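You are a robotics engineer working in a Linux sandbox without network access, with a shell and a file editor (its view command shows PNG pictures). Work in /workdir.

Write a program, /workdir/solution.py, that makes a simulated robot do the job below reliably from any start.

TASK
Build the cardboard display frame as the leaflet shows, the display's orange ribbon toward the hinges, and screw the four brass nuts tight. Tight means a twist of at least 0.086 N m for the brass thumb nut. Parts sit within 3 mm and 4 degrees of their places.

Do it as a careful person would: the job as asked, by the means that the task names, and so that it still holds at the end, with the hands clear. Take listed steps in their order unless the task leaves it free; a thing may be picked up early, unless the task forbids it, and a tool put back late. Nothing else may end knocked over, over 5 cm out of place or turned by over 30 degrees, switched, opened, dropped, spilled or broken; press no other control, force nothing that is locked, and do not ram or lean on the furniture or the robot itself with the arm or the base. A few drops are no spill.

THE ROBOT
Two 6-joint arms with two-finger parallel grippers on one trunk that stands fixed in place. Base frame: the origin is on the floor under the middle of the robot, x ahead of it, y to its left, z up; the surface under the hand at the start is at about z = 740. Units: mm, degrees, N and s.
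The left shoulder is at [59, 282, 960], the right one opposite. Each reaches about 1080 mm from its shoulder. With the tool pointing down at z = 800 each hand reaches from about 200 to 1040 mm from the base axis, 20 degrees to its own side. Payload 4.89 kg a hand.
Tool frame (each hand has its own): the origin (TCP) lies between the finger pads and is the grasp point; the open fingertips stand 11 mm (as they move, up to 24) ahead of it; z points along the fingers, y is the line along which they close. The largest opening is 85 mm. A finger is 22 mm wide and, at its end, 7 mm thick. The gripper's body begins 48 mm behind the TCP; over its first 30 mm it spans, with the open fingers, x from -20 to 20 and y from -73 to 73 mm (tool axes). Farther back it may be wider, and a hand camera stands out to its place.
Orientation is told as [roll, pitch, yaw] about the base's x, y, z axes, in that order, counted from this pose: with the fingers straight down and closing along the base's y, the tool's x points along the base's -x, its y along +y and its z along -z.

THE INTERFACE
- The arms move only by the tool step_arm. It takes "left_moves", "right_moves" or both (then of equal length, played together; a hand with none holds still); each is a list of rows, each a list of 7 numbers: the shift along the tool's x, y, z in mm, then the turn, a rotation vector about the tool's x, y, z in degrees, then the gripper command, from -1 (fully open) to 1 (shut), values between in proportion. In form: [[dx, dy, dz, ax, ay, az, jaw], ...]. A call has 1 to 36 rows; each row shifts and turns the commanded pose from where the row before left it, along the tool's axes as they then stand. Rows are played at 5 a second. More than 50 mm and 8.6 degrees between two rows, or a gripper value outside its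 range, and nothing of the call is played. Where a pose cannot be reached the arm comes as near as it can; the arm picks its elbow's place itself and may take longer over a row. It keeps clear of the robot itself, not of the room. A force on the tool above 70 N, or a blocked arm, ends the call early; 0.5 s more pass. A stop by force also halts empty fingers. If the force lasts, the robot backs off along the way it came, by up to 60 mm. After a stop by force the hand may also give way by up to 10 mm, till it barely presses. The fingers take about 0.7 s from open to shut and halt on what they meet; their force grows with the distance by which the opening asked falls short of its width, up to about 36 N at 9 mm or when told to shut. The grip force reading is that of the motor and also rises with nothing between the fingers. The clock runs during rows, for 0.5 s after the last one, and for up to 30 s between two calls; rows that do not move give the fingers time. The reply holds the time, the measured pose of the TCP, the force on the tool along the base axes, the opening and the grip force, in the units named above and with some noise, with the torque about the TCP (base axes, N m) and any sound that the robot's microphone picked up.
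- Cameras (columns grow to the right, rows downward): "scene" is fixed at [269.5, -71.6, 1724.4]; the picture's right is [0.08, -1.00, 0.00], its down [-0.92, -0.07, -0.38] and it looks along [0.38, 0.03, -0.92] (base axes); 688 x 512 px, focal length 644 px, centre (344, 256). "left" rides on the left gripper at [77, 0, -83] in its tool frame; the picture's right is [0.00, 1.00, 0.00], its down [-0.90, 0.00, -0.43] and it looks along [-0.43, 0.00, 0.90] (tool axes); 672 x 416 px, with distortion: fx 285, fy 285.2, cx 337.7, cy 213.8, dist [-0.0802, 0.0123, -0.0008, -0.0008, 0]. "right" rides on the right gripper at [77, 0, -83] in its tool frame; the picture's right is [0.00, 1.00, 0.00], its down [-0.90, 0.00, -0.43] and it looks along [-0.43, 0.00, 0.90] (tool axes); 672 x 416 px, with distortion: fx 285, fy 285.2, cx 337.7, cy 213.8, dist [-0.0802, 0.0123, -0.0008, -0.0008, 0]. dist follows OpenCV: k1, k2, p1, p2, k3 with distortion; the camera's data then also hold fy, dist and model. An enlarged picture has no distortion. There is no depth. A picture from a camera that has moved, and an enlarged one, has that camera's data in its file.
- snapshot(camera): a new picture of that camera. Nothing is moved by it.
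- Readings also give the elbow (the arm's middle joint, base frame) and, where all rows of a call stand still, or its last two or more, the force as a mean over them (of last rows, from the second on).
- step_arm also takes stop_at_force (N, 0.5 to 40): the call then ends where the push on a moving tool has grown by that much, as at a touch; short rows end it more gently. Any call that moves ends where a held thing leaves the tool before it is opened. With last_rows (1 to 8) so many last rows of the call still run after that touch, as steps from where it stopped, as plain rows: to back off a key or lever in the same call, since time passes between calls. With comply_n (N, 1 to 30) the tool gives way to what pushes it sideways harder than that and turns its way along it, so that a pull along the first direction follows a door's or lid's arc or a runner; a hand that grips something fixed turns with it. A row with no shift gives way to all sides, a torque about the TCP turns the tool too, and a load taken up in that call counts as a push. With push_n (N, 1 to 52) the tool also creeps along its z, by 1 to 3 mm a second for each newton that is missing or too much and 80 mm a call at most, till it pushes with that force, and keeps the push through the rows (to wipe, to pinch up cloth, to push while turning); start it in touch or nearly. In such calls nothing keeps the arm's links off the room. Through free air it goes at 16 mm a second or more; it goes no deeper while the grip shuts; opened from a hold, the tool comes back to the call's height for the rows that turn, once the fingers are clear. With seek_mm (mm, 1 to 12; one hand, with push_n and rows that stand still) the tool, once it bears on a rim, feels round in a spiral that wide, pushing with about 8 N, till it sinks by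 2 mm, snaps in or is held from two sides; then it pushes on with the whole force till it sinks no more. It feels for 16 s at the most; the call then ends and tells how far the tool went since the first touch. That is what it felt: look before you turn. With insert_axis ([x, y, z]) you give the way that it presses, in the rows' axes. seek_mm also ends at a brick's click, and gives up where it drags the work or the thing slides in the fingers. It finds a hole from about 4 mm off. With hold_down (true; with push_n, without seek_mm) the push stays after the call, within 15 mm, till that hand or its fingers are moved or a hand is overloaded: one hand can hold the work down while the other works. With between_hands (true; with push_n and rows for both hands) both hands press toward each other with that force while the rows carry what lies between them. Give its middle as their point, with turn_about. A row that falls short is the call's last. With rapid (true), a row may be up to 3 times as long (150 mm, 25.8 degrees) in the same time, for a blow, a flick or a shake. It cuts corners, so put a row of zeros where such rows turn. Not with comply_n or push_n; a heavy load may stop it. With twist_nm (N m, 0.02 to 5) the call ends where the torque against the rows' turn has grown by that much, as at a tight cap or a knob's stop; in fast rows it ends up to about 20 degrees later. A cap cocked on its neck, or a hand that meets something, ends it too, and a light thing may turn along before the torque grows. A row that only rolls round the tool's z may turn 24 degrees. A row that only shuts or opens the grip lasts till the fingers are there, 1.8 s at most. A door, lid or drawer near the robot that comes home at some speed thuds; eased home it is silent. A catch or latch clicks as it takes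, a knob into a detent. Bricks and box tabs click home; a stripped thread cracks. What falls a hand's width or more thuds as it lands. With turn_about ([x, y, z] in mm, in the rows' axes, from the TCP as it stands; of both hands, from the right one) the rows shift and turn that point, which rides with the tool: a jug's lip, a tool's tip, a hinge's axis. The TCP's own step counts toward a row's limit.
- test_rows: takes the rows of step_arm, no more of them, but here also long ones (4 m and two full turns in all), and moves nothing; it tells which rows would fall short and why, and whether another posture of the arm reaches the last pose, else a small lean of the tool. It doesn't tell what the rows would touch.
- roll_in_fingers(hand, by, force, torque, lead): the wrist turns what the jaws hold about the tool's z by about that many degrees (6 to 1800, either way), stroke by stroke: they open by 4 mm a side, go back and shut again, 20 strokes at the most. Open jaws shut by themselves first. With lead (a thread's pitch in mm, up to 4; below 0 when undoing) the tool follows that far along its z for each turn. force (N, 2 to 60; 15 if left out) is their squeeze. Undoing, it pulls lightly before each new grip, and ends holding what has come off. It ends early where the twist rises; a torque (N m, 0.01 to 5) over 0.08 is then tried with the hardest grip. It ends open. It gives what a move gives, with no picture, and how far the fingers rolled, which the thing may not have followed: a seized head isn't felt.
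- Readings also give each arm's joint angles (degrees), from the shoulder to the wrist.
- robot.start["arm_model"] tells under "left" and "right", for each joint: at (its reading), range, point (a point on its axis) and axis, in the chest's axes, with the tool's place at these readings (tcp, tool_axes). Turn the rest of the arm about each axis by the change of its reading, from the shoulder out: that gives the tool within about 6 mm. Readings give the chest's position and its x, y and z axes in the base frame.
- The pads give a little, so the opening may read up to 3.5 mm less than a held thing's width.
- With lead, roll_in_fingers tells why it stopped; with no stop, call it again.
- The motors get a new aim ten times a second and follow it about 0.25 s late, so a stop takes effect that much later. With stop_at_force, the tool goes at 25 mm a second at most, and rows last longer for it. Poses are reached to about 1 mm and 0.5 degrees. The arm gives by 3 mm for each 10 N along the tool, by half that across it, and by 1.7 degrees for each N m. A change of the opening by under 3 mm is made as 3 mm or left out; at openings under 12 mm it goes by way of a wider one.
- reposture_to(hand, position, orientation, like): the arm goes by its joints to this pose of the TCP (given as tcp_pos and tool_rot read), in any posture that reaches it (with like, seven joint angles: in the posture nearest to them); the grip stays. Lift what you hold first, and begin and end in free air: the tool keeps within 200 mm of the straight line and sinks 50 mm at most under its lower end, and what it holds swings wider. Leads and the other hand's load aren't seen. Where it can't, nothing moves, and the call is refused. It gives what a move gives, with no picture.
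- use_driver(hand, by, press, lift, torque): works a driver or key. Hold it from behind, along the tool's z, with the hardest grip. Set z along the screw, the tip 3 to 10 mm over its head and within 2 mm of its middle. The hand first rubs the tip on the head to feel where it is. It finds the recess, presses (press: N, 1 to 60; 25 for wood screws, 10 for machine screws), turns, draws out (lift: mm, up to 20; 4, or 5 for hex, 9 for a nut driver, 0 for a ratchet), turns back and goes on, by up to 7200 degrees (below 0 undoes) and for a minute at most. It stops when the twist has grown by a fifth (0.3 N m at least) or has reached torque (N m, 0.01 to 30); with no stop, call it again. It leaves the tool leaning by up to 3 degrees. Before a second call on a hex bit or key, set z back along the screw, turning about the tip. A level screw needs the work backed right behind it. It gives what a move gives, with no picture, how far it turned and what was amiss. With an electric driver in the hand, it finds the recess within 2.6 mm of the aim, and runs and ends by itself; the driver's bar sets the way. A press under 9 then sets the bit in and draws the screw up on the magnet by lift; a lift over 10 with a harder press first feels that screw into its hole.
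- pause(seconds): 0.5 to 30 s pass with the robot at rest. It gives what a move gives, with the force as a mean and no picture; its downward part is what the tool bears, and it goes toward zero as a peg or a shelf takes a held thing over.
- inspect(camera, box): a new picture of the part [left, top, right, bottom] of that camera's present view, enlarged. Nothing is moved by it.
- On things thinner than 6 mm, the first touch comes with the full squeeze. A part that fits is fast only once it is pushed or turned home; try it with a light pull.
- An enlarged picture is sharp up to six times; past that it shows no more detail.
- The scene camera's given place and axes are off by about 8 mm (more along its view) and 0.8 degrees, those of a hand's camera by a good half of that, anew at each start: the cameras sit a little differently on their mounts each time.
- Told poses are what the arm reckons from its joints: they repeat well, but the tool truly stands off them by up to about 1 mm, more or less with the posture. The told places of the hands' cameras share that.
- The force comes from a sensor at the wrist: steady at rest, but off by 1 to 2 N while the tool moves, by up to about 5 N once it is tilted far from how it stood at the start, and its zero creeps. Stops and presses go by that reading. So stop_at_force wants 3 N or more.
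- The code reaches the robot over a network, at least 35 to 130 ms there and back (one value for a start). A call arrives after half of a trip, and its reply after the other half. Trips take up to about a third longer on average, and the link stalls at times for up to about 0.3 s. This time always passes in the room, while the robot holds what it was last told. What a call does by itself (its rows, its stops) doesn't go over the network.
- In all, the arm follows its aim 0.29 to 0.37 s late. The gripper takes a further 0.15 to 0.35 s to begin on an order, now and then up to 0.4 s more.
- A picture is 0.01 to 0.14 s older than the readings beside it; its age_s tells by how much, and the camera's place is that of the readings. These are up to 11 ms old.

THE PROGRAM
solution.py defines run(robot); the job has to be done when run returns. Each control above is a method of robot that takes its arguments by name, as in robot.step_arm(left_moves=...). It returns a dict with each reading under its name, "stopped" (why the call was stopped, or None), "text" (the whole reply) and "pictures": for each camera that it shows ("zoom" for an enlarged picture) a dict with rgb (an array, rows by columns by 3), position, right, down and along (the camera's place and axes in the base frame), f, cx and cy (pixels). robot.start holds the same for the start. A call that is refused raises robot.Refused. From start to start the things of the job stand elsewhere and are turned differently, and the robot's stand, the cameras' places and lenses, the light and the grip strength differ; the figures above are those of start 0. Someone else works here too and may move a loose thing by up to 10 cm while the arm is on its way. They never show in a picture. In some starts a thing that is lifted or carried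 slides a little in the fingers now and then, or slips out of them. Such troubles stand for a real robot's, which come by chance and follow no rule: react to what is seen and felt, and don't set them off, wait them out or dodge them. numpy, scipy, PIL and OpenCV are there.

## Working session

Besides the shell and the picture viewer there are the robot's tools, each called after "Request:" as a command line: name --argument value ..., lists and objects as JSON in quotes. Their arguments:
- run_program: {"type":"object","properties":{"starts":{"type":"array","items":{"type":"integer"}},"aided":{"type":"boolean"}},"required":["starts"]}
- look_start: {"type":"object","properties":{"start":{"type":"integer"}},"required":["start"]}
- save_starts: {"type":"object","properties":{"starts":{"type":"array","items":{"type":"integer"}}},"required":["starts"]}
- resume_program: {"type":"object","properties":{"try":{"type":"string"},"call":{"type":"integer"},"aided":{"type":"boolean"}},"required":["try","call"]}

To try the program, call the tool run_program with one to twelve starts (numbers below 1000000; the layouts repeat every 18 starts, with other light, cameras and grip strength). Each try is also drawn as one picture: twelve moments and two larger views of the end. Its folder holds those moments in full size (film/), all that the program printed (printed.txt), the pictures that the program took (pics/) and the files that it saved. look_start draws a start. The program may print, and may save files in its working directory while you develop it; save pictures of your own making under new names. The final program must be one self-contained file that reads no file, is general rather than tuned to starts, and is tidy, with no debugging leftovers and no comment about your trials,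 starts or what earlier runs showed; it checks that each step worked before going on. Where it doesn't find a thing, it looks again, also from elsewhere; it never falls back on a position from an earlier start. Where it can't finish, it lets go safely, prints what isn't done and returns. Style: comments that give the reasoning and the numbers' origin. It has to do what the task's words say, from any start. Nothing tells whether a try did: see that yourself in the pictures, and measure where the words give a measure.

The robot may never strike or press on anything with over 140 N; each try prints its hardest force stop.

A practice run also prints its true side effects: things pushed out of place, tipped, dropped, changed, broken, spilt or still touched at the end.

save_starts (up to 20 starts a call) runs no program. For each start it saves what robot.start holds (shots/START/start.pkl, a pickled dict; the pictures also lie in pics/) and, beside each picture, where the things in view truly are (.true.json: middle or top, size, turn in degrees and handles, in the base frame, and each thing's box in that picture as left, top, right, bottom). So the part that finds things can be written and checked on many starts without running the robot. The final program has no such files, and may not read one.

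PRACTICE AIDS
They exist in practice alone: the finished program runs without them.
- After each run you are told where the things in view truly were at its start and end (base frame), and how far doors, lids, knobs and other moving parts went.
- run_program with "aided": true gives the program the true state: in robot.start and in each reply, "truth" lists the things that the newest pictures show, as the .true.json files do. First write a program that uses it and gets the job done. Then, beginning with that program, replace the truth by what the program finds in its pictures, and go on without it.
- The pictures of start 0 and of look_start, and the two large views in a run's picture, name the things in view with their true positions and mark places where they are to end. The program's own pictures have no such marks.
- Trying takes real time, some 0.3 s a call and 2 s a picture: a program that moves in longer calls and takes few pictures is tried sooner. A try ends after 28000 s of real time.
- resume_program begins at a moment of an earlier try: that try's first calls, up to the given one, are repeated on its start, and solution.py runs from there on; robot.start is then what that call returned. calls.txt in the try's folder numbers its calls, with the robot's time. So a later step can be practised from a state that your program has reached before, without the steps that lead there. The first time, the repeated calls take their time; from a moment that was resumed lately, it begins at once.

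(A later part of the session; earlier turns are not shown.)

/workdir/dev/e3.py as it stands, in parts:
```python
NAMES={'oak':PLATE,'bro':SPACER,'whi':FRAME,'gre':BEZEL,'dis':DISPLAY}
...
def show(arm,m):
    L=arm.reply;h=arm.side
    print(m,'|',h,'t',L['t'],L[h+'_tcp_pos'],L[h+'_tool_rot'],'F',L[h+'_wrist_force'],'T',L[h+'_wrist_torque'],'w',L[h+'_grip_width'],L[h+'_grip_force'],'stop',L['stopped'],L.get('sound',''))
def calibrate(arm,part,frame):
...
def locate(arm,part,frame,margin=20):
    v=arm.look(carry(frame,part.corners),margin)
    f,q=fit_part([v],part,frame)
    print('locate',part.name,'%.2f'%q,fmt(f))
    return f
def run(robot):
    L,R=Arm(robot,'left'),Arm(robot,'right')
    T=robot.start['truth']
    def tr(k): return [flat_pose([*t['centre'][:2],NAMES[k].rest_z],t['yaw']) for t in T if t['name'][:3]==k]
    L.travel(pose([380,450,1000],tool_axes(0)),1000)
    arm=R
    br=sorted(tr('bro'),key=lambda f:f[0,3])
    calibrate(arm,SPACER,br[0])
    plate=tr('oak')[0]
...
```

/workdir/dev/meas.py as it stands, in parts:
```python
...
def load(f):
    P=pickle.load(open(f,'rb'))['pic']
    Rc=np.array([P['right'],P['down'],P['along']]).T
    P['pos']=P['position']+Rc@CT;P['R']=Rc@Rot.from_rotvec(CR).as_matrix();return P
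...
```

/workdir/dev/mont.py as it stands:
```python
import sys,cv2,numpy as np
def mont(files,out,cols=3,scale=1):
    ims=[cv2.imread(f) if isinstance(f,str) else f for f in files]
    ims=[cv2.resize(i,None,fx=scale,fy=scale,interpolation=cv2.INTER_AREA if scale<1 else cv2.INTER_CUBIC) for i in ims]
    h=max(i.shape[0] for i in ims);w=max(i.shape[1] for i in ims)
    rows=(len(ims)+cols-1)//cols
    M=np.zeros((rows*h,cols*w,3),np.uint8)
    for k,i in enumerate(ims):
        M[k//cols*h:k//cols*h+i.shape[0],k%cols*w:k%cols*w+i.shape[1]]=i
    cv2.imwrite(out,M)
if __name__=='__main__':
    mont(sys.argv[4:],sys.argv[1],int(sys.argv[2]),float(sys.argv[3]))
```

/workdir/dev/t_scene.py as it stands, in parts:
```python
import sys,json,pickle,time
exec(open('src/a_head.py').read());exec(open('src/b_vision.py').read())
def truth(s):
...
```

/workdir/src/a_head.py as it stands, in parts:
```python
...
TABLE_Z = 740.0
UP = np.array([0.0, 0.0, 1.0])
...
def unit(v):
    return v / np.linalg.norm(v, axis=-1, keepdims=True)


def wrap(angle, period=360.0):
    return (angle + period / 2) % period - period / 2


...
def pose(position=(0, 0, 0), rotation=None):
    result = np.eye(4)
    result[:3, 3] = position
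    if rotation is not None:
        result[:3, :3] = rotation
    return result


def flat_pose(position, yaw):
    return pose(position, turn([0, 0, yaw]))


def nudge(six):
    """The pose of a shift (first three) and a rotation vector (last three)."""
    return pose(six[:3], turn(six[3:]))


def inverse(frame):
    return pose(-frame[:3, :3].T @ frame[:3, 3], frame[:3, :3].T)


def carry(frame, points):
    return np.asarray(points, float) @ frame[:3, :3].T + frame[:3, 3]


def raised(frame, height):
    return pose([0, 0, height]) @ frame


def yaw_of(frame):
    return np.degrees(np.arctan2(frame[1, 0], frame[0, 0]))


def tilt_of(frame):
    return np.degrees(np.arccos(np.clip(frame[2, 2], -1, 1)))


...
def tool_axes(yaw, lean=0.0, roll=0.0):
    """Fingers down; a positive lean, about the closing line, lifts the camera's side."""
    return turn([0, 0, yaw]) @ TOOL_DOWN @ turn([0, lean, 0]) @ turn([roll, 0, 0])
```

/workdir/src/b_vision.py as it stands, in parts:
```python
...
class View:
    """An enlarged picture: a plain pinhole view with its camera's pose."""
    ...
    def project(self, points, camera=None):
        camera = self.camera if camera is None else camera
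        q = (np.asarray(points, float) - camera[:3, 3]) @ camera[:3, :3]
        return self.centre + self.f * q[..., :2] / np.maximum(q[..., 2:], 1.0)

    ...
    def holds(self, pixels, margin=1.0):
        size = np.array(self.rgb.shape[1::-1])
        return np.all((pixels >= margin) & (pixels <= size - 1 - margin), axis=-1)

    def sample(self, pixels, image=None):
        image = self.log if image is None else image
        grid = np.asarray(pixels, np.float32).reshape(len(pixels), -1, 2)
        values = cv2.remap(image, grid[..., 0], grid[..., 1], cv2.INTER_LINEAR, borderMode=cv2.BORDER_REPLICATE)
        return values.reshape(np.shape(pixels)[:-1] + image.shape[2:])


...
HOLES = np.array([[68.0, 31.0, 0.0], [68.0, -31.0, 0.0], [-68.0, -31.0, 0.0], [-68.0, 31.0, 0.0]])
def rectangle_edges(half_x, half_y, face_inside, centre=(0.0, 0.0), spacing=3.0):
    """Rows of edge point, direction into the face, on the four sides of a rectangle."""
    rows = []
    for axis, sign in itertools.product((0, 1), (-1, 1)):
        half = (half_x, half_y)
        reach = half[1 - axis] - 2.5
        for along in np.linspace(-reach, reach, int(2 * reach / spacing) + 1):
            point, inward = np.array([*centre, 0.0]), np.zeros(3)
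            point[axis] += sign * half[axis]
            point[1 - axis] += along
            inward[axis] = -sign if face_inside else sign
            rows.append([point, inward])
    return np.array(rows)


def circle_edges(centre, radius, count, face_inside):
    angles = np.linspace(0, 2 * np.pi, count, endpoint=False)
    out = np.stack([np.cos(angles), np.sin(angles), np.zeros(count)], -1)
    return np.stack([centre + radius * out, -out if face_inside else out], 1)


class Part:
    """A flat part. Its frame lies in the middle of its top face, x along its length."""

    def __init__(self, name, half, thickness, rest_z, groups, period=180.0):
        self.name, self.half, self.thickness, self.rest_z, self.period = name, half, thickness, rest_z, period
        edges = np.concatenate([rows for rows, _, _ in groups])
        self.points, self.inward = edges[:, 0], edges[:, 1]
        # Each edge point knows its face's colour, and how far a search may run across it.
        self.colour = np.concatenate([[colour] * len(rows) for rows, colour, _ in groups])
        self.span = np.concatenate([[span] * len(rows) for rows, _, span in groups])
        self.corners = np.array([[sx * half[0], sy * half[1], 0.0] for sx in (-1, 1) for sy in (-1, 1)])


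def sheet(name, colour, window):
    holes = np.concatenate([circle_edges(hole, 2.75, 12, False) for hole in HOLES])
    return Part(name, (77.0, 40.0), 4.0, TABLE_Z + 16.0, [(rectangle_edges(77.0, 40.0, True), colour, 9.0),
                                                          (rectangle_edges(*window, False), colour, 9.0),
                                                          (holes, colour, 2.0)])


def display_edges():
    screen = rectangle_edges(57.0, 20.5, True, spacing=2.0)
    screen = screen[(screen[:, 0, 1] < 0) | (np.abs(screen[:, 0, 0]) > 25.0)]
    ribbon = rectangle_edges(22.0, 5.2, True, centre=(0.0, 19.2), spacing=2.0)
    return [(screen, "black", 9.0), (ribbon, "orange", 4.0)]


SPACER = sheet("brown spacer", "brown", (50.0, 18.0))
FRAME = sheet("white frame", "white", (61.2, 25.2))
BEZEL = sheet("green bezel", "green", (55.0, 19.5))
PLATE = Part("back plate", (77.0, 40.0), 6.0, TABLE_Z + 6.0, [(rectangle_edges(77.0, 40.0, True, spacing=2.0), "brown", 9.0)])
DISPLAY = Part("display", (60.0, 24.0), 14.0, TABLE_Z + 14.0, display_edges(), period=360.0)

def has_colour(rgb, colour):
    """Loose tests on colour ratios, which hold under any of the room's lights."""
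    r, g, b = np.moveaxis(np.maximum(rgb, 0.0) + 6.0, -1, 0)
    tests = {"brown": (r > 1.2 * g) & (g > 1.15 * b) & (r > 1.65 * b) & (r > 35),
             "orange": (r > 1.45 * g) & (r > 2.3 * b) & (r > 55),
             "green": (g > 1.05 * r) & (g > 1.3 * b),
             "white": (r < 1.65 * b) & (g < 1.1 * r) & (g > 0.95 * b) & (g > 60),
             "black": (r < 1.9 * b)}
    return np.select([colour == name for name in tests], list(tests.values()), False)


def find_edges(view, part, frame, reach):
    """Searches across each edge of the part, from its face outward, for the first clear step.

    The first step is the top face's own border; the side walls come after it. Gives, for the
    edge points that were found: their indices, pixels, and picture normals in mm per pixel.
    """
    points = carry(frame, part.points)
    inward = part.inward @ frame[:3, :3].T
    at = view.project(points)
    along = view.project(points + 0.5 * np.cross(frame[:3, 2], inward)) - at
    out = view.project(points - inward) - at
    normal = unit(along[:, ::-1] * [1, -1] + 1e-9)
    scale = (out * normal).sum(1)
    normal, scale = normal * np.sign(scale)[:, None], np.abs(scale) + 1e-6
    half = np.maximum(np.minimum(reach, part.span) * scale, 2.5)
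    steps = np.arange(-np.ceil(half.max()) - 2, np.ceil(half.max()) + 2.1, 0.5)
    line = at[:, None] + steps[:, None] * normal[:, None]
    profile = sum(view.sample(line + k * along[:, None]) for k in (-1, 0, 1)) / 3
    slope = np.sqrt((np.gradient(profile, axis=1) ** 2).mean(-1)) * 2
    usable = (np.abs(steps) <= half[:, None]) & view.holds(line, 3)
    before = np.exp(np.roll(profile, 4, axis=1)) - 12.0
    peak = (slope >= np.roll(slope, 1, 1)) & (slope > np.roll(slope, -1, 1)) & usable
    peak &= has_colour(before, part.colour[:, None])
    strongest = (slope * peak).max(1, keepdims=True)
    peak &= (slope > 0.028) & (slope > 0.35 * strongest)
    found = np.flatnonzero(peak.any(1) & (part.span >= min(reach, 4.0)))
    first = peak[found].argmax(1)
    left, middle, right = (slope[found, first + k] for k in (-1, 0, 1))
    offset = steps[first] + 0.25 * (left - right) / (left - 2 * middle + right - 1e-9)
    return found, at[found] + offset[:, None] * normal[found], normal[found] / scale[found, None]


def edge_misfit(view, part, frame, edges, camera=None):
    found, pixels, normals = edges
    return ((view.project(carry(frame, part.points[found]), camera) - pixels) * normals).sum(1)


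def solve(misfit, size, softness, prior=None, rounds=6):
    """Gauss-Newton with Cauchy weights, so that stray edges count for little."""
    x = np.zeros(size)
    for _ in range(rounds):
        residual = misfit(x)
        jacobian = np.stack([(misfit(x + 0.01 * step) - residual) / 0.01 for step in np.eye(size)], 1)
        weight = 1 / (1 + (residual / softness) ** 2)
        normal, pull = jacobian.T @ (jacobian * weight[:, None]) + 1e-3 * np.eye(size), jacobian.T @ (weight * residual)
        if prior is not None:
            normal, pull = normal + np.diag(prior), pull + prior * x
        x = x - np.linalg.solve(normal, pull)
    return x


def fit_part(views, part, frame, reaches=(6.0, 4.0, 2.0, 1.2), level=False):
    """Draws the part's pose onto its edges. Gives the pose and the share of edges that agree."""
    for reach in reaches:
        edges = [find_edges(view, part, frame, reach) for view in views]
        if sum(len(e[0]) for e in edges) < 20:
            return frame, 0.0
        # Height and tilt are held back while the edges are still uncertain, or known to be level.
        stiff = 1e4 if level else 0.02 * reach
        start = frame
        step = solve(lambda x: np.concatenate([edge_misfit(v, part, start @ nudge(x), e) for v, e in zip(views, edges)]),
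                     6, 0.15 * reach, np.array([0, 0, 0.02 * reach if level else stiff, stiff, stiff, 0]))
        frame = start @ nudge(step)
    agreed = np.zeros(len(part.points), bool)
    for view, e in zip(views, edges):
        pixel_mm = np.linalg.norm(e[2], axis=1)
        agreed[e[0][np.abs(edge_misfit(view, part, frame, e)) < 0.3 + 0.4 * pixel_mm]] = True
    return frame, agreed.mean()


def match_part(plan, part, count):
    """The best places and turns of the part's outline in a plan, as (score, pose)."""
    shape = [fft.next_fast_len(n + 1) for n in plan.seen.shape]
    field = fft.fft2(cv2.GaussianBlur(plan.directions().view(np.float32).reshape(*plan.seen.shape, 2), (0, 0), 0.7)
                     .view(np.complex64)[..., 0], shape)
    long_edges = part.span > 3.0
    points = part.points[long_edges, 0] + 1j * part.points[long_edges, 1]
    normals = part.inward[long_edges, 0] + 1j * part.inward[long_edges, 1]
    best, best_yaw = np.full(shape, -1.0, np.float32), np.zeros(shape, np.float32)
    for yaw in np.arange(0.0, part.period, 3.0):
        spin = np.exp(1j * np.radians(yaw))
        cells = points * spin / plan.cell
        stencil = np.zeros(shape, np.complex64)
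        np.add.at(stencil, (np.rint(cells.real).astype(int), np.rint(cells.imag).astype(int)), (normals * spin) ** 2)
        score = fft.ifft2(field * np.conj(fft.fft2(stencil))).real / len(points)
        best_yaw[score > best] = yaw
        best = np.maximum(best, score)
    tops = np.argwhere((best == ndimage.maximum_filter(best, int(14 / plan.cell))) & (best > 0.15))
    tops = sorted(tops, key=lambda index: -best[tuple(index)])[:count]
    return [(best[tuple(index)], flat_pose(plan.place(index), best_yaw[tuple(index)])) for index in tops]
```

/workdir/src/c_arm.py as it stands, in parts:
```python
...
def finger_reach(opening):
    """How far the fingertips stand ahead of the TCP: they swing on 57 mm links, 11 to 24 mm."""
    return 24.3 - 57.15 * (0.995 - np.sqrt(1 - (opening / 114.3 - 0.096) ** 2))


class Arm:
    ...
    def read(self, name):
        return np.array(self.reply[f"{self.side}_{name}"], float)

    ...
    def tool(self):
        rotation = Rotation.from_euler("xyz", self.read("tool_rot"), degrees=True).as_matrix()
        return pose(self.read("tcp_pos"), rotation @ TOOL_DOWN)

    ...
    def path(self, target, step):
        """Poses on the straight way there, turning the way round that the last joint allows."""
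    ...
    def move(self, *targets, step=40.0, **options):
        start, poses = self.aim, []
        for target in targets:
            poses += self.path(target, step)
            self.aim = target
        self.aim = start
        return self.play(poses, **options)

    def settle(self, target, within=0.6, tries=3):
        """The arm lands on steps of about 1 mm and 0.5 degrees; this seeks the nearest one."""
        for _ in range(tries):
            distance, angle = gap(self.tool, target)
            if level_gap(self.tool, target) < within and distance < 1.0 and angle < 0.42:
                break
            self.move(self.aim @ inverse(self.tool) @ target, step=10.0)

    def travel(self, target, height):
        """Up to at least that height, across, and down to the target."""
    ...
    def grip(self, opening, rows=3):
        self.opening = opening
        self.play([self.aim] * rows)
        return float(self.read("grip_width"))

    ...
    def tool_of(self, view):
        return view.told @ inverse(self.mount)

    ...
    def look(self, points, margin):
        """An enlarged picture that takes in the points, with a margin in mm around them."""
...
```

```bash
cd /workdir; cat > dev/dbg.py <<'E'
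import sys,json,pickle,time,glob,os
sys.path.insert(0,'/workdir/dev')
from mont import mont
for _f in sorted(glob.glob('/workdir/src/[a-z]_*.py')): exec(compile(open(_f).read(),_f,'exec'))
def pic(run,n):
    f=glob.glob(f'/workdir/runs/{run}*/pics/{n:03d}_*.json')
    f=[x for x in f if 'true' not in x][0]
    P=json.load(open(f));P['rgb']=cv2.imread(f[:-4]+'png')[...,::-1];return P
def fmt(T): return '%s yaw %.2f tilt %.2f'%(T[:3,3].round(2),yaw_of(T),tilt_of(T))
def draw(v,part=None,frame=None,reach=1.2,s=1.5,gain=1.0):
    im=cv2.resize(np.clip(v.rgb[...,::-1]*gain,0,255).astype(np.uint8),None,fx=s,fy=s,interpolation=cv2.INTER_CUBIC)
    if part is not None:
        dots(im,v.project(carry(frame,part.points)),(255,0,0),s)
        dots(im,find_edges(v,part,frame,reach)[1],(0,255,255),s)
    return im
def dots(im,px,col,s,r=1.2):
    for p in np.reshape(px,(-1,2)):
        if np.all(np.abs(p)<5000): cv2.circle(im,tuple(np.rint(((p+.5)*s-.5)*16).astype(int).tolist()),int(r*16),col,-1,cv2.LINE_AA,4)
E
python3 - <<'E'
exec(open('/workdir/dev/dbg.py').read())
C=nudge([-1.83,-6.35,-4.87,-0.46,-0.61,0.33])
ims=[]
for n,part,fr in [(54,PLATE,flat_pose([629,-65,744.5],-44)),(55,PLATE,flat_pose([629,-65,744.5],-44)),(69,SPACER,flat_pose([426.6,-9.05,790],-47.5)),(71,SPACER,flat_pose([630.67,-65.15,777.07],-43.35))]:
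    v=View(pic('005',n),C);f,q=fit_part([v],part,fr);print(q,fmt(f));ims.append(draw(v,part,f))
mont(ims,'/workdir/view/a.png',2)
E
```

```text
0.3141592920353982 [630.75 -64.32 743.53] yaw -43.35 tilt 1.59
0.29646017699115046 [630.77 -64.19 745.77] yaw -43.41 tilt 0.55
0.7202797202797203 [426.6   -9.06 789.99] yaw -47.50 tilt 0.21
0.6328671328671329 [630.68 -65.16 777.13] yaw -43.33 tilt 0.91
```

View /workdir/view/a.png

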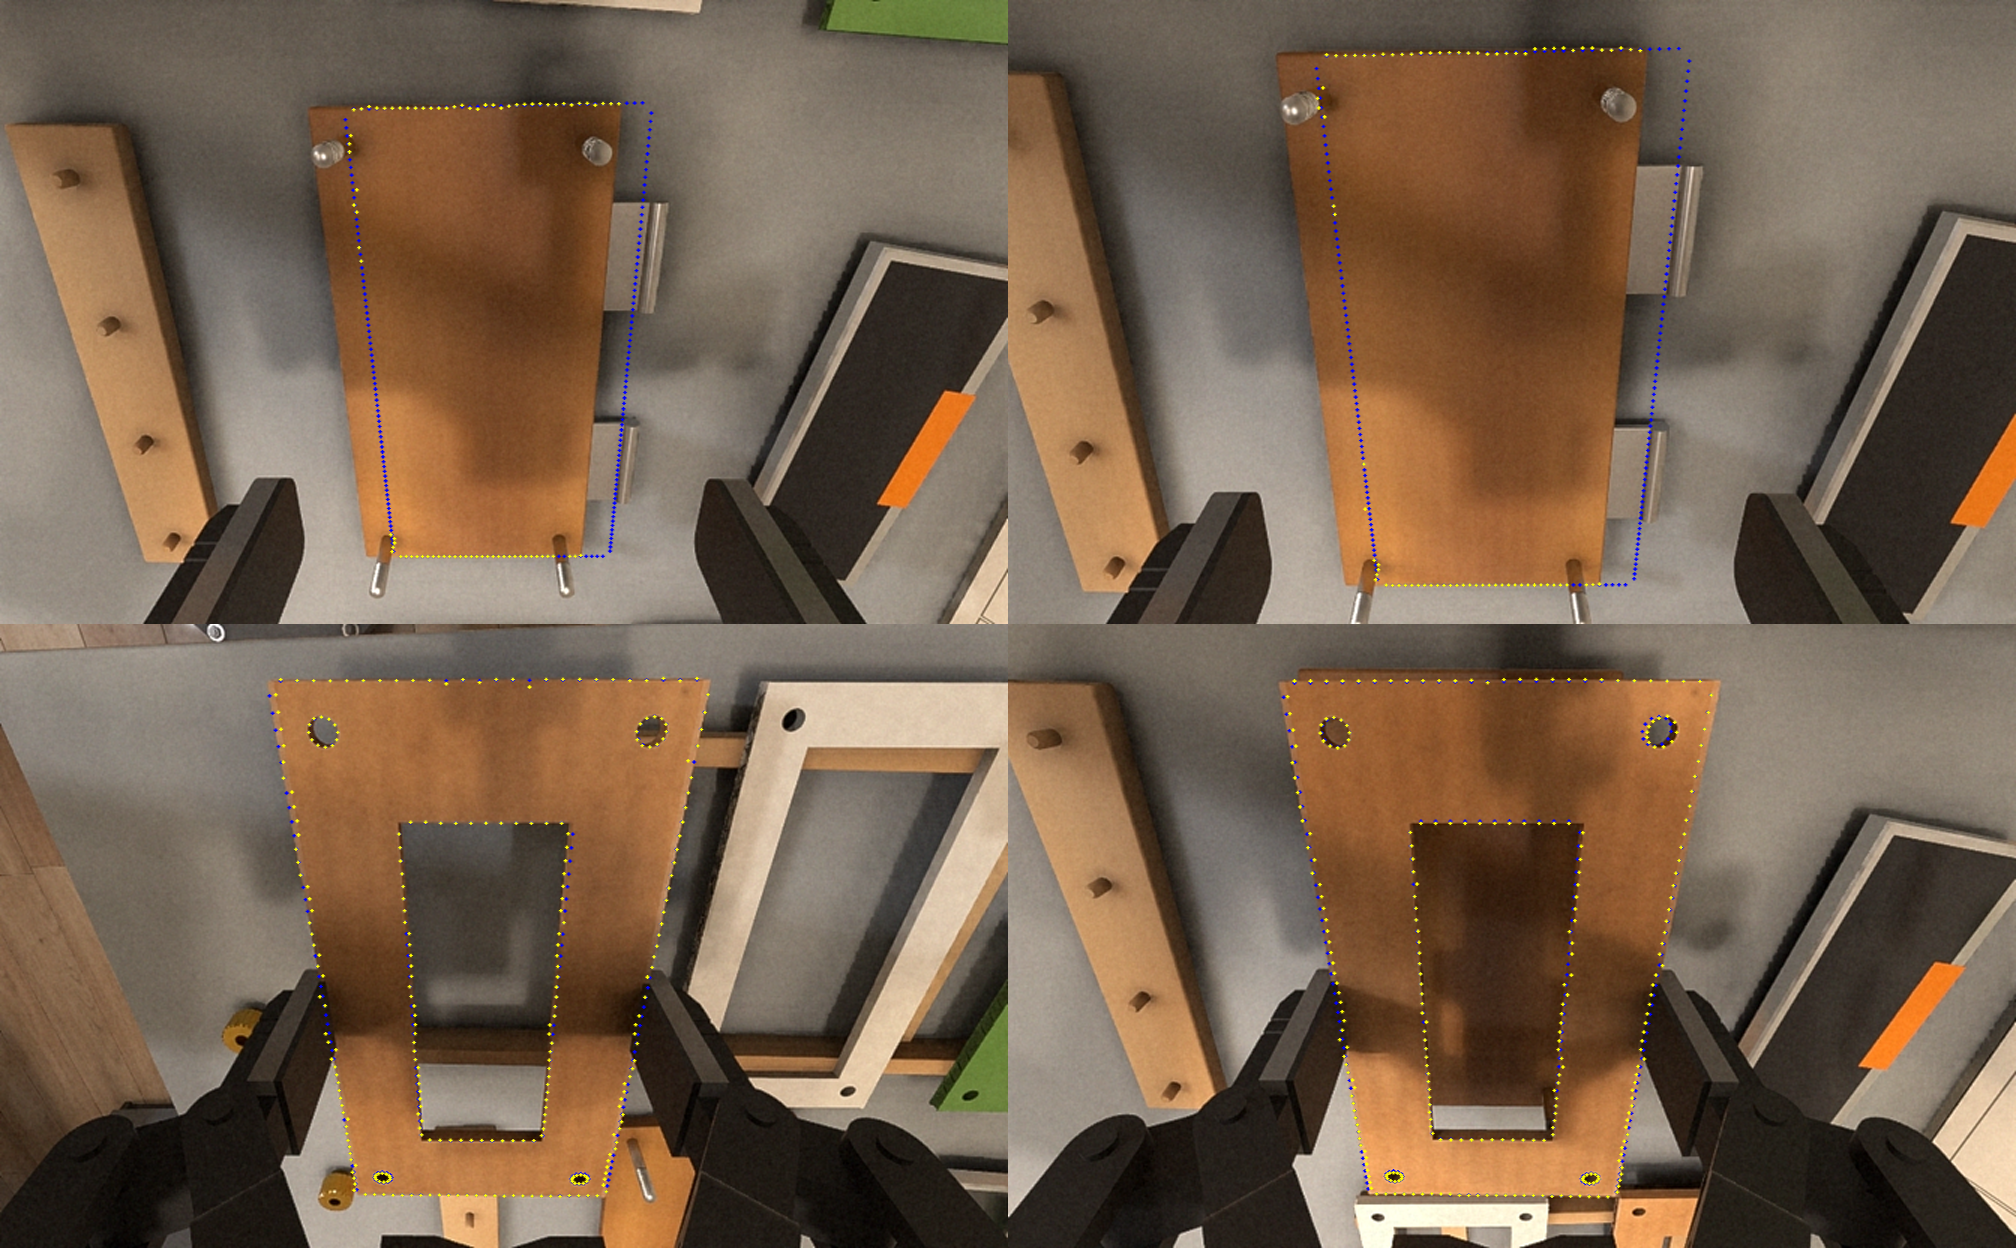

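```bash
cd /workdir; python3 - <<'E'
import re
s=open('src/b_vision.py').read()
old=s[s.index('class Part:'):s.index('def display_edges')]
new='''class Part:
    """A flat part. Its frame lies in the middle of its top face, x along its length."""

    def __init__(self, name, half, thickness, rest_z, groups, faces, period=180.0):
        self.name, self.half, self.thickness, self.rest_z, self.period = name, half, thickness, rest_z, period
        edges = np.concatenate([rows for rows, _, _ in groups])
        self.points, self.inward = edges[:, 0], edges[:, 1]
        # Each edge point knows its face's colour and the search widths that it is good for.
        self.colour = np.concatenate([[colour] * len(rows) for rows, colour, _ in groups])
        self.widths = np.concatenate([[widths] * len(rows) for rows, _, widths in groups])
        self.faces = faces
        self.corners = np.array([[sx * half[0], sy * half[1], 0.0] for sx in (-1, 1) for sy in (-1, 1)])


def grid_points(xs, ys):
    return np.array([[x, y, 0.0] for x in xs for y in ys])


def sheet(name, colour, window):
    """The long outer edges carry a 1 mm strip of flutes, so they serve the rough fit alone."""
    outline = rectangle_edges(77.0, 40.0, True)
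    ends = outline[:, 1, 0] != 0
    holes = np.concatenate([circle_edges(hole, 2.75, 16, False) for hole in HOLES])
    bars = np.concatenate([grid_points(np.linspace(-55, 55, 8), (-32, 32)), grid_points((-69, 69), (-16, 0, 16))])
    return Part(name, (77.0, 40.0), 4.0, TABLE_Z + 16.0,
                [(outline[ends], colour, (0, 9)), (outline[~ends], colour, (3, 9)),
                 (rectangle_edges(*window, False), colour, (0, 9)), (holes, colour, (0, 2))], [(bars, colour)])


'''
s=s.replace(old,new)
s=s.replace('''[(screen, "black", 9.0), (ribbon, "orange", 4.0)]''','''[(screen, "black", (0, 9)), (ribbon, "orange", (0, 4))]''')
old=s[s.index('PLATE = Part'):s.index('def has_colour')]
new='''PLATE = Part("back plate", (77.0, 40.0), 6.0, TABLE_Z + 6.0, [(rectangle_edges(77.0, 40.0, True, spacing=2.0), "brown", (0, 9))],
             [(grid_points(np.linspace(-42, 42, 6), np.linspace(-14, 14, 5)), "brown")])
DISPLAY = Part("display", (60.0, 24.0), 14.0, TABLE_Z + 14.0, display_edges(),
               [(grid_points(np.linspace(-16, 16, 5), (17, 21)), "orange"),
                (grid_points(np.linspace(-48, 48, 7), (-14, -4, 6)), "black")], period=360.0)


'''
s=s.replace(old,new)
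s=s.replace('''    half = np.maximum(np.minimum(reach, part.span) * scale, 2.5)
''','''    half = np.maximum(reach * scale, 2.5)
''')
s=s.replace('''found = np.flatnonzero(peak.any(1) & (part.span >= min(reach, 4.0)))''','''found = np.flatnonzero(peak.any(1) & (part.widths[:, 0] <= reach) & (reach <= part.widths[:, 1]))''')
s=s.replace("return frame, agreed.mean()","return frame, agreed[part.widths[:, 0] == 0].mean()")
s=s.replace("long_edges = part.span > 3.0","long_edges = part.widths[:, 1] > 3")
s=s.replace('''def match_part(''','''def face_share(views, part, frame):
    """The share of the part's faces that show their colour at this pose (of the worst face)."""
    shares = []
    for points, colour in part.faces:
        right = np.zeros(len(points), bool)
        for view in views:
            pixels = view.project(carry(frame, points))
            right |= view.holds(pixels) & has_colour(np.exp(view.sample(pixels)) - 12.0, np.array(colour))
        shares.append(right.mean())
    return min(shares)


def match_part(''')
open('src/b_vision.py','w').write(s)
E
python3 - <<'E'
exec(open('/workdir/dev/dbg.py').read())
C=nudge([-1.83,-6.35,-4.87,-0.46,-0.61,0.33])
ims=[]
for n,part,fr in [(54,PLATE,flat_pose([623,-71,744.5],-44)),(55,PLATE,flat_pose([623,-71,744.5],-44)),(69,SPACER,flat_pose([426.6,-9.05,790],-47.5)),(71,SPACER,flat_pose([630.67,-65.15,777.07],-43.35))]:
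    v=View(pic('005',n),C);f,q=fit_part([v],part,fr);print(q,fmt(f),face_share([v],part,f))
    if n==55: pl=f
for k,n in enumerate((56,57,58,59)):
    v=View(pic('005',n),C);im=draw(v,s=1)
    for z in (0,26): dots(im,v.project(carry(pl,HOLES[k]+[0,0,z])),(255,0,0),1,2)
    ims.append(im)
for n in (79,81): ims.append(draw(View(pic('005',n),C),s=1))
mont(ims,'/workdir/view/a.png',3)
E
```

```text
0.915929203539823 [624.3  -71.12 745.21] yaw -43.98 tilt 0.13 1.0
0.9203539823008849 [624.32 -71.22 745.06] yaw -43.99 tilt 0.13 1.0
0.8366336633663366 [426.6   -9.08 789.92] yaw -47.45 tilt 0.25 1.0
0.905940594059406 [630.66 -64.9  778.09] yaw -43.51 tilt 0.51 1.0
```

View /workdir/view/a.png

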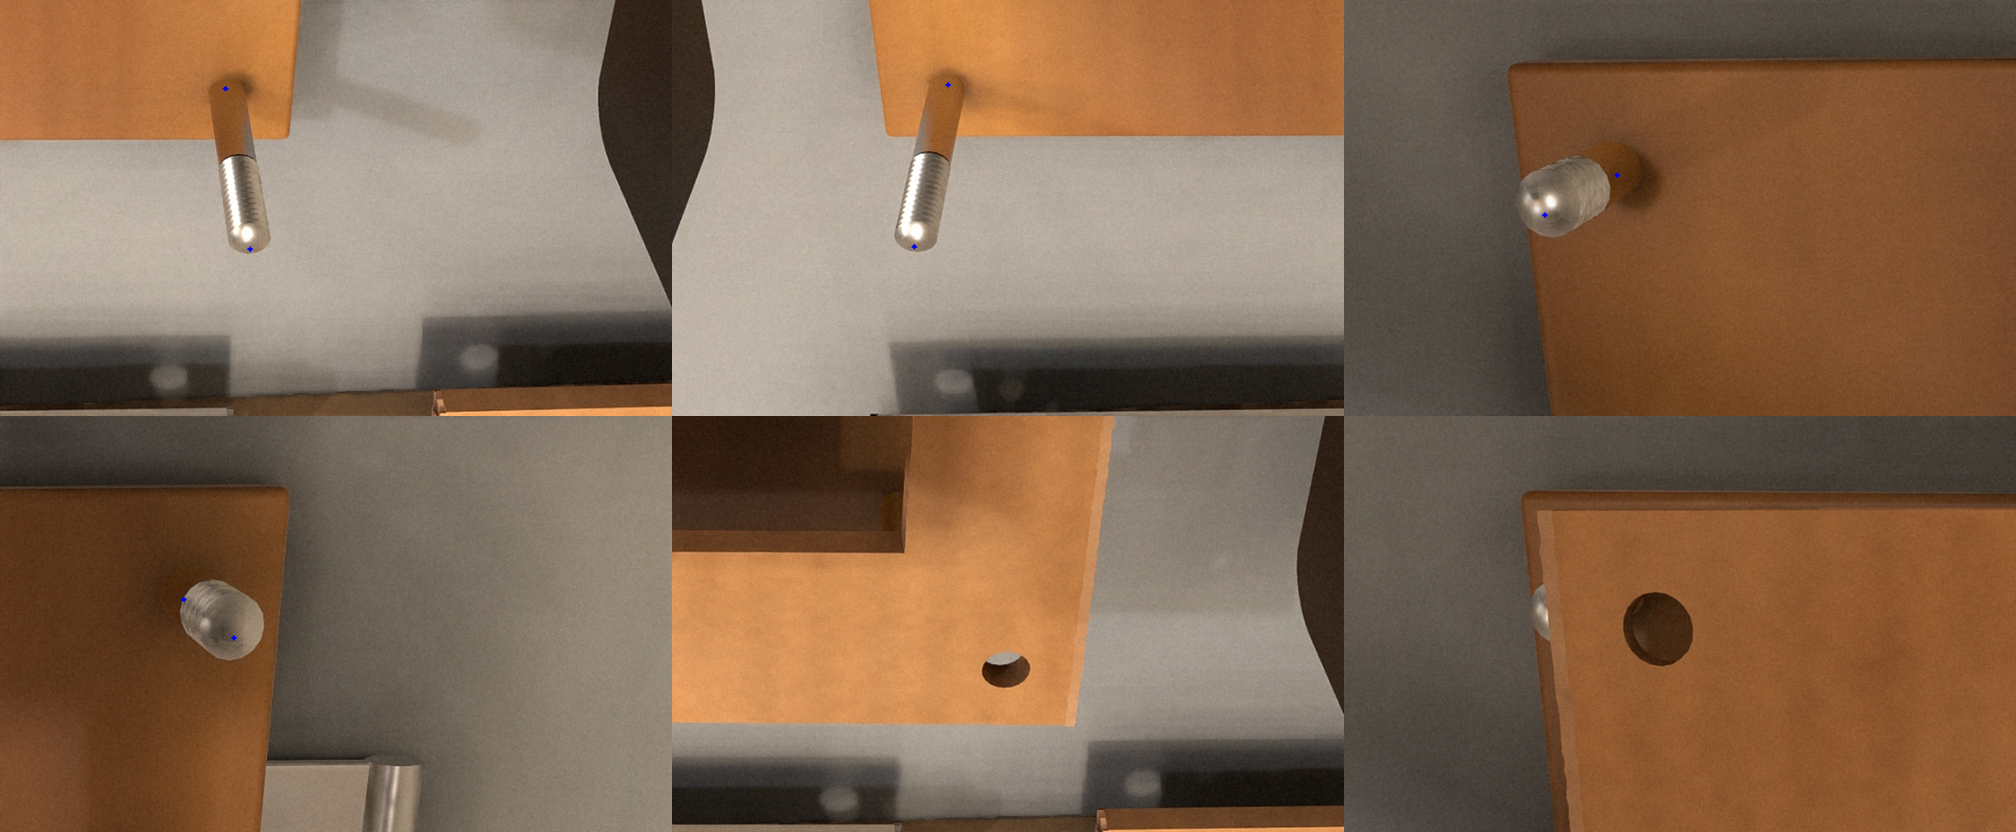

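```bash
cd /workdir; python3 - <<'E'
s=open('src/b_vision.py').read()
s=s.replace('''    """Rows of edge point, direction into the face, on the four sides of a rectangle."""''','''    """The four sides of a rectangle, as rows of: edge point, direction into the face, direction along."""''')
s=s.replace("rows.append([point, inward])","rows.append([point, inward, np.cross(UP, inward)])")
s=s.replace("return np.stack([centre + radius * out, -out if face_inside else out], 1)","return np.stack([centre + radius * out, -out if face_inside else out, np.cross(UP, out)], 1)")
old=s[s.index('class Part:'):s.index('def grid_points')]
new='''class Outline:
    """Edge points. Each knows its face's colour and the search widths (mm) that it is good for."""

    def __init__(self, groups):
        self.points, self.inward, self.along = np.concatenate([rows for rows, _, _ in groups]).transpose(1, 0, 2)
        self.colour = np.concatenate([[colour] * len(rows) for rows, colour, _ in groups])
        self.widths = np.concatenate([[widths] * len(rows) for rows, _, widths in groups])


class Part(Outline):
    """A flat part. Its frame lies in the middle of its top face, x along its length."""

    def __init__(self, name, half, thickness, rest_z, groups, faces, period=180.0):
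        super().__init__(groups)
        self.name, self.half, self.thickness, self.rest_z = name, half, thickness, rest_z
        self.faces, self.period = faces, period
        self.corners = np.array([[sx * half[0], sy * half[1], 0.0] for sx in (-1, 1) for sy in (-1, 1)])


'''
s=s.replace(old,new)
s=s.replace("along = view.project(points + 0.5 * np.cross(frame[:3, 2], inward)) - at","along = view.project(carry(frame, part.points + 0.3 * part.along)) - at")
s=s.replace('''             "black": (r < 1.9 * b)}
    return np.select([colour == name for name in tests], list(tests.values()), False)''','''             "black": (r < 1.9 * b)}
    return np.select([colour == name for name in tests], list(tests.values()), True)''')
s=s.replace('''def has_colour(''','''STUD_TOP = 26.0
STUD_RADIUS = 2.5


def stud_outline(eye):
    """The contours of the four round stud tips as seen from a point, in the plate's frame."""
    rows = []
    for centre in HOLES + (STUD_TOP - STUD_RADIUS) * UP:
        sight = unit(centre - eye)
        up = unit(UP - sight[2] * sight)
        side = np.cross(sight, up)
        for angle in np.radians(np.linspace(-90, 90, 19)):
            out = np.cos(angle) * up + np.sin(angle) * side
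            rows.append([centre + STUD_RADIUS * out, out, np.cross(sight, out)])
        rows += [[centre - depth * UP + sign * STUD_RADIUS * side, sign * side, up] for depth in (0.8, 1.6, 2.4) for sign in (-1, 1)]
    return Outline([(np.array(rows), "any", (0, 9))])


def has_colour(''')
old=s[s.index('def fit_part'):s.index('def face_share')]
new='''def fit_part(views, part, frame, reaches=(6.0, 4.0, 2.0, 1.2, 0.8), level=False):
    """Draws the part's pose onto its edges. Gives the pose and the share of edges that agree."""
    for reach in reaches:
        edges = [find_edges(view, part, frame, reach) for view in views]
        if sum(len(e[0]) for e in edges) < 15:
            return frame, 0.0
        start = frame

        def misfit(x):
            moved = start @ nudge(x)
            tilt = np.degrees(moved[:2, 2]) * (8.0 if level else 0.0)
            return np.concatenate([edge_misfit(v, part, moved, e) for v, e in zip(views, edges)]), tilt

        # Height and tilt are held back while the edges are still uncertain.
        frame = start @ nudge(solve(misfit, 0.15 * reach, 0.02 * reach * np.array([0, 0, 1, 1, 1, 0])))
    agreed = np.zeros(len(part.points), bool)
    for view, e in zip(views, edges):
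        pixel_mm = np.linalg.norm(e[2], axis=1)
        agreed[e[0][np.abs(edge_misfit(view, part, frame, e)) < 0.2 + 0.4 * pixel_mm]] = True
    return frame, agreed[part.widths[:, 0] == 0].mean()


'''
s=s.replace(old,new)
old=s[s.index('def solve'):s.index('def fit_part')]
new='''def solve(misfit, softness, prior, rounds=6):
    """Gauss-Newton from zero. misfit gives measurements, of which stray ones count for little
    (Cauchy weights), and conditions that always count."""
    x = np.zeros(len(prior))
    for _ in range(rounds):
        measured, wanted = misfit(x)
        residual = np.concatenate([measured, wanted])
        weight = np.concatenate([1 / (1 + (measured / softness) ** 2), np.ones(len(wanted))])
        jacobian = np.stack([(np.concatenate(misfit(x + 0.01 * step)) - residual) / 0.01 for step in np.eye(len(x))], 1)
        normal = jacobian.T @ (jacobian * weight[:, None]) + np.diag(prior + 1e-4)
        x = x - np.linalg.solve(normal, jacobian.T @ (weight * residual) + prior * x)
    return x


'''
s=s.replace(old,new)
open('src/b_vision.py','w').write(s)
E
python3 - <<'E'
exec(open('/workdir/dev/dbg.py').read())
C=nudge([-1.83,-6.35,-4.87,-0.46,-0.61,0.33])
v=View(pic('005',55),C);pl,q=fit_part([v],PLATE,flat_pose([623,-71,744.5],-44));print(fmt(pl))
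vs=[View(pic('005',n),C) for n in (56,57,58,59)]
o=stud_outline(carry(inverse(pl),vs[0].camera[:3,3]))
for lev in (False,True):
    f,q=fit_part(vs,o,pl,(1.5,1,.6,.4),level=lev);print(q,fmt(f))
f2,q=fit_part([View(pic('005',54),C)],o,pl,(1.5,1,.6,.4),level=True);print(q,fmt(f2))
ims=[]
for k,v in enumerate(vs):
    c=np.rint(v.project(carry(f,HOLES[k]+[0,0,23]))*4).astype(int)
    ims.append(draw(v,o,f,.4,4)[c[1]-200:c[1]+200,c[0]-200:c[0]+200])
mont(ims,'/workdir/view/a.png',4)
E
```

```text
[624.37 -71.27 745.06] yaw -44.00 tilt 0.10
1.0 [623.81 -70.72 745.77] yaw -44.01 tilt 0.21
0.98 [623.88 -70.71 745.79] yaw -44.00 tilt 0.00
0.92 [624.06 -70.78 745.68] yaw -44.05 tilt 0.00
```

View /workdir/view/a.png

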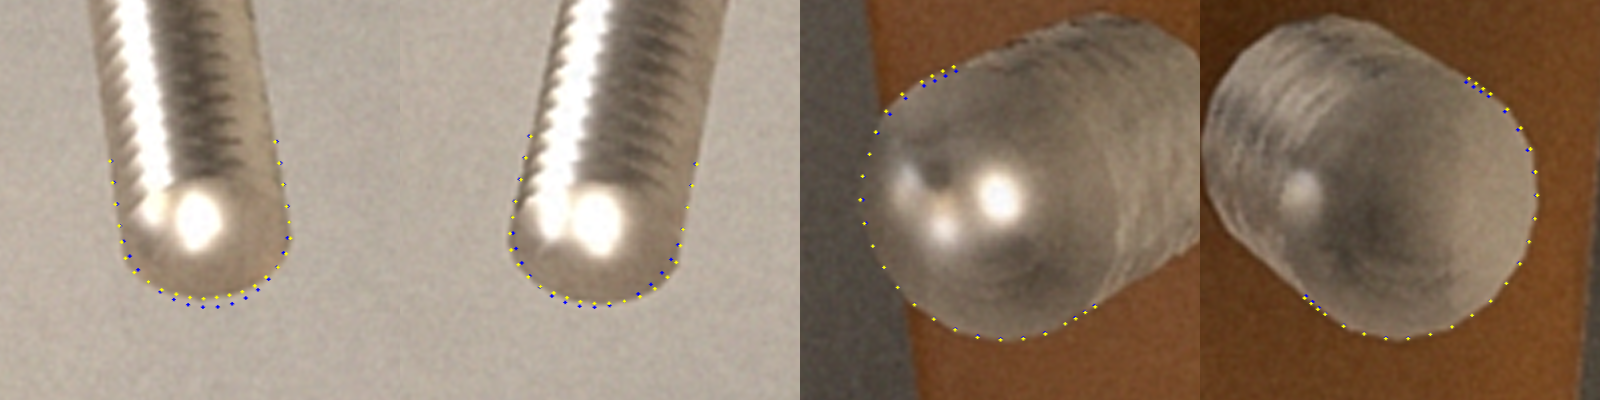

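```bash
cd /workdir; python3 - <<'E'
s=open('dev/e3.py').read()
a=s.index('def run(robot)')
s=s[:a].replace("L['stopped'],L.get('sound','')","str(L['stopped'])[:40],[v for k,v in L.items() if 'sound' in k or 'hear' in k]")+'''
def studs(arm,plate,top,seat):
    arm.travel(pose(plate[:3,3]+[0,0,80],tool_axes(yaw_of(plate))),830)
    f=locate(arm,top,plate@pose([0,0,seat]),12)@pose([0,0,-seat])
    f=flat_pose(f[:3,3],yaw_of(f))
    vs=[arm.look(carry(f,s+[0,0,22]),10) for s in HOLES]
    o=stud_outline(carry(inverse(f),vs[0].camera[:3,3]))
    g,q=fit_part(vs,o,f,(1.5,1,.6,.4),level=True)
    print('studs',q,fmt(g),' vs top',fmt(inverse(f)@g))
    return g
def held_look(arm,part,held):
    f=arm.tool@held
    vs=[arm.look(carry(f,part.corners),8)]
    f,q=fit_part(vs,part,f)
    h1=inverse(arm.tool_of(vs[0]))@f
    if part is not DISPLAY:
        vs=[arm.look(carry(f,[[s*77,-36,0],[s*77,36,0],[s*45,0,0]]),2) for s in (-1,1)]+vs
        f,q=fit_part(vs,part,f,(1.2,.8))
    h=inverse(arm.tool_of(vs[0]))@f
    print('   held %.2f'%q,fmt(h),'one view',fmt(h1));return h
def run(robot):
    L,R=Arm(robot,'left'),Arm(robot,'right')
    T=robot.start['truth']
    def tr(k): return [flat_pose([*t['centre'][:2],NAMES[k].rest_z],t['yaw']) for t in T if t['name'][:3]==k]
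    L.travel(pose([380,450,1000],tool_axes(0)),1000)
    arm=R
    br=sorted(tr('bro'),key=lambda f:f[0,3])
    calibrate(arm,SPACER,br[0])
    plate=tr('oak')[0]@pose([0,-8,0])
    wh=sorted(tr('whi'),key=lambda f:f[0,3])
    top,tz=PLATE,0
    for part,frame,seat,w,squeeze in [(SPACER,br[0],4,78,74),(SPACER,br[1],8,78,0),(DISPLAY,tr('dis')[0],16,48,43),(FRAME,wh[0],12,78,74),(FRAME,wh[1],16,78,74),(BEZEL,tr('gre')[0],20,78,74)]:
        print('=====',part.name)
        plate=studs(arm,plate,top,tz)
        yaw=yaw_of(plate)+wrap(yaw_of(frame)-yaw_of(plate),180)
        frame=flat_pose(frame[:3,3],yaw_of(frame) if part is DISPLAY else yaw)
        arm.opening=85 if w>60 else 66
        arm.travel(pose(frame[:3,3]+[0,0,60],tool_axes(yaw)),830)
        frame=locate(arm,part,frame)
        yaw=yaw+wrap(yaw_of(frame)-yaw,180)
        g=pose(frame[:3,3]+[0,0,finger_reach(w)-6],tool_axes(yaw))
        arm.move(raised(g,20));frame=locate(arm,part,frame,8)
        g=pose(frame[:3,3]+[0,0,finger_reach(w)-6],tool_axes(yaw+wrap(yaw_of(frame)-yaw,180)))
        arm.move(g,step=4,stop_at_force=5);show(arm,'down')
        arm.grip(squeeze,5);show(arm,'grip')
        held=inverse(arm.tool)@frame
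        arm.move(raised(arm.aim,35),step=12);show(arm,'lift')
        held=held_look(arm,part,held)
        goal=plate@pose([0,0,seat])
        if part is not DISPLAY and abs(wrap(yaw_of(arm.tool@held)-yaw_of(goal)))>90: goal=goal@flat_pose([0,0,0],180)
        hover=raised(goal,26-seat+4+4 if part is not DISPLAY else 12)
        arm.travel(hover@inverse(held),arm.aim[2,3])
        held=held_look(arm,part,held)
        arm.move(hover@inverse(held));arm.settle(hover@inverse(held))
        print('   err',fmt(inverse(goal)@arm.tool@held))
        arm.move(arm.aim@inverse(hover@inverse(held))@raised(goal,3 if part is not DISPLAY else 0.5)@inverse(held),step=2,stop_at_force=10);show(arm,'insert')
        f=locate(arm,part,arm.tool@held,8);print('   err',fmt(inverse(goal)@f))
        arm.grip(85 if w>60 else 60,4);show(arm,'open')
        arm.move(raised(arm.aim,50),step=15)
        f=locate(arm,part,goal,8);print('   final',fmt(inverse(goal)@f))
        top,tz=(part,seat) if part is not DISPLAY else (top,tz)
    plate=studs(arm,plate,top,tz)
    arm.travel(pose([380,-450,1000],tool_axes(0)),900)
'''
open('dev/e3.py','w').write(s)
E
cat src/a_head.py src/b_vision.py src/c_arm.py dev/e3.py > solution.py
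```

```text
(no output)
```

Request:
run_program --starts '[4]' --aided true

```text
start 4: the program ran to its end; ended at 164 s after 193 calls; force stops 0; side effects: none; picture: runs/006_start4/film.png
truly, at the start (base frame, mm): oak back plate middle [628.0, -64.0, 756.0], turned -44.0 degrees; brown spacer sheet middle [426.0, -8.0, 754.0], turned -47.0 degrees; brown spacer sheet middle [837.0, -128.0, 754.0], turned -41.0 degrees; white frame sheet middle [766.0, -211.0, 754.0], turned -42.0 degrees; white frame sheet middle [509.0, 65.0, 754.0], turned -47.0 degrees; green bezel sheet middle [591.0, 138.0, 754.0], turned -48.0 degrees; display panel middle [725.0, 6.0, 747.0], turned -54.0 degrees; brass thumb nut middle [479.0, -165.0, 746.0], turned -100.0 degrees; brass thumb nut middle [394.0, -105.0, 746.0], turned -57.0 degrees; brass thumb nut middle [712.0, -272.0, 746.0], turned -60.0 degrees; brass thumb nut middle [624.0, -311.0, 746.0], turned -87.0 degrees; sheet rest middle [509.0, 65.0, 746.0], turned -48.0 degrees; frame leaflet middle [826.0, 136.0, 873.0], turned -46.0 degrees; mailer left front ear middle [833.0, -496.0, 741.0], turned to -0.0 degrees (shut 90.0, open 0.0); mailer left inner wall middle [839.0, -379.0, 741.0], turned to 0.0 degrees (shut 90.0, open 0.0); mailer left wall top middle [863.0, -403.0, 741.0], turned to 0.0 degrees (shut 90.0, open 0.0)
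truly, at the end (base frame, mm): oak back plate middle [629.0, -64.0, 756.0], turned -43.0 degrees; brown spacer sheet middle [624.0, -69.0, 749.0], turned -44.0 degrees; brown spacer sheet middle [624.0, -70.0, 752.0], turned -43.0 degrees; white frame sheet middle [623.0, -70.0, 759.0], turned -44.0 degrees; white frame sheet middle [624.0, -69.0, 756.0], turned -44.0 degrees; green bezel sheet middle [624.0, -69.0, 763.0], turned -43.0 degrees; display panel middle [624.0, -70.0, 754.0], turned -43.0 degrees; brass thumb nut middle [479.0, -165.0, 746.0], turned -100.0 degrees; brass thumb nut middle [394.0, -105.0, 746.0], turned -57.0 degrees; brass thumb nut middle [712.0, -272.0, 746.0], turned -60.0 degrees; brass thumb nut middle [624.0, -311.0, 746.0], turned -87.0 degrees; door middle [440.0, 793.0, 999.0], turned to 0.0 degrees (shut 0.0, open 100.0); peg strip middle [552.0, -148.0, 747.0], turned -45.0 degrees
truly, parts that move: mailer left front ear turns from 90 (shut) to 0 (open) degrees: -0 at the start, -0 to -0 on the way, -0 at the end; mailer left inner wall turns from 90 (shut) to 0 (open) degrees: 0 at the start, 0 to 0 on the way, 0 at the end; mailer left wall top turns from 90 (shut) to 0 (open) degrees: 0 at the start, 0 to 0 on the way, 0 at the end; door turns from 0 (shut) to 100 (open) degrees: 0 at the start, 0 to 0 on the way, 0 at the end; mailer left outer wall turns from 90 (shut) to 0 (open) degrees: -0 at the start, -0 to -0 on the way, -0 at the end
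7.8] [0.4, -0.1, -42.9] F [0.2, 0.9, 0.0] T [-0.13, 0.04, 0.0] w 78.0 18.2 stop None []
   held 0.94 [ 1.06 -0.95  7.5 ] yaw 179.96 tilt 179.30 one view [ 1.08 -0.93  7.53] yaw 179.96 tilt 179.21
   held 0.98 [ 1.01 -0.8   7.63] yaw 179.98 tilt 179.27 one view [ 1.01 -0.86  7.5 ] yaw 179.94 tilt 179.25
   err [ 0.2   0.22 17.69] yaw -0.07 tilt 0.25
insert | right t 132.8 [625.7, -71.0, 781.3] [0.7, -0.1, -43.8] F [-0.5, 0.1, 1.2] T [-0.06, 0.0, 0.01] w 78.0 17.9 stop stopped in row 8 (right hand): the force []
locate white frame 0.93 [625.38 -70.58 773.87] yaw -43.79 tilt 0.20
   err [ 0.61  0.91 11.9 ] yaw -0.08 tilt 0.20
open | right t 134.7 [625.7, -71.0, 781.4] [0.7, -0.1, -43.8] F [-0.1, 0.4, 0.5] T [-0.05, 0.0, 0.01] w 85.2 0.1 stop None []
locate white frame 0.86 [624.56 -71.   760.18] yaw -43.93 tilt 0.54
   final [ 0.3   0.03 -1.79] yaw -0.22 tilt 0.55
===== green bezel
locate white frame 0.89 [624.12 -71.11 760.29] yaw -43.90 tilt 0.54
studs 0.89 [624.25 -70.84 745.96] yaw -43.73 tilt 0.00  vs top [-0.23  0.32  1.67] yaw 0.17 tilt 0.00
locate green bezel 0.87 [592.3  136.68 754.52] yaw -48.14 tilt 0.11
locate green bezel 0.86 [591.94 136.7  755.17] yaw -48.11 tilt 0.07
down | right t 142.8 [591.0, 137.4, 762.8] [-0.1, 0.0, -47.8] F [-0.2, 0.2, 1.1] T [-0.03, -0.03, 0.0] w 85.2 0.0 stop None []
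grip | right t 144.8 [591.0, 137.4, 763.0] [-0.1, 0.0, -47.8] F [0.6, 0.5, 1.6] T [-0.06, 0.08, 0.0] w 78.0 18.0 stop None []
lift | right t 146.1 [590.9, 137.6, 798.0] [-0.1, 0.0, -47.8] F [0.0, -0.2, 0.6] T [0.02, 0.0, -0.01] w 78.0 17.1 stop None []
   held 0.86 [-0.66 -0.95  7.65] yaw -179.61 tilt 179.92 one view [-0.73 -1.    7.72] yaw -179.54 tilt 179.94
   held 0.88 [-0.7  -0.85  7.61] yaw -179.57 tilt 179.91 one view [-0.76 -0.81  7.62] yaw -179.60 tilt 179.84
   err [-0.26 -0.32 13.63] yaw 0.20 tilt 0.15
insert | right t 153.2 [623.8, -69.6, 776.5] [0.2, 0.0, -43.1] F [-0.4, -0.5, 1.2] T [0.07, -0.06, 0.01] w 78.0 17.6 stop None []
locate green bezel 0.79 [625.03 -70.46 768.73] yaw -43.42 tilt 0.21
   err [0.29 0.81 2.77] yaw 0.30 tilt 0.21
open | right t 155.2 [623.8, -69.7, 776.7] [-0.1, 0.5, -43.1] F [-0.4, 0.2, 0.7] T [-0.03, -0.05, 0.01] w 85.2 0.0 stop None []
locate green bezel 0.73 [624.75 -70.76 764.43] yaw -43.39 tilt 0.03
   final [ 0.3   0.41 -1.53] yaw 0.34 tilt 0.02
locate green bezel 0.75 [624.93 -70.8  764.08] yaw -43.37 tilt 0.07
studs 0.77 [624.63 -70.82 746.55] yaw -43.72 tilt 0.00  vs top [-0.23 -0.22  2.47] yaw -0.35 tilt 0.00
```

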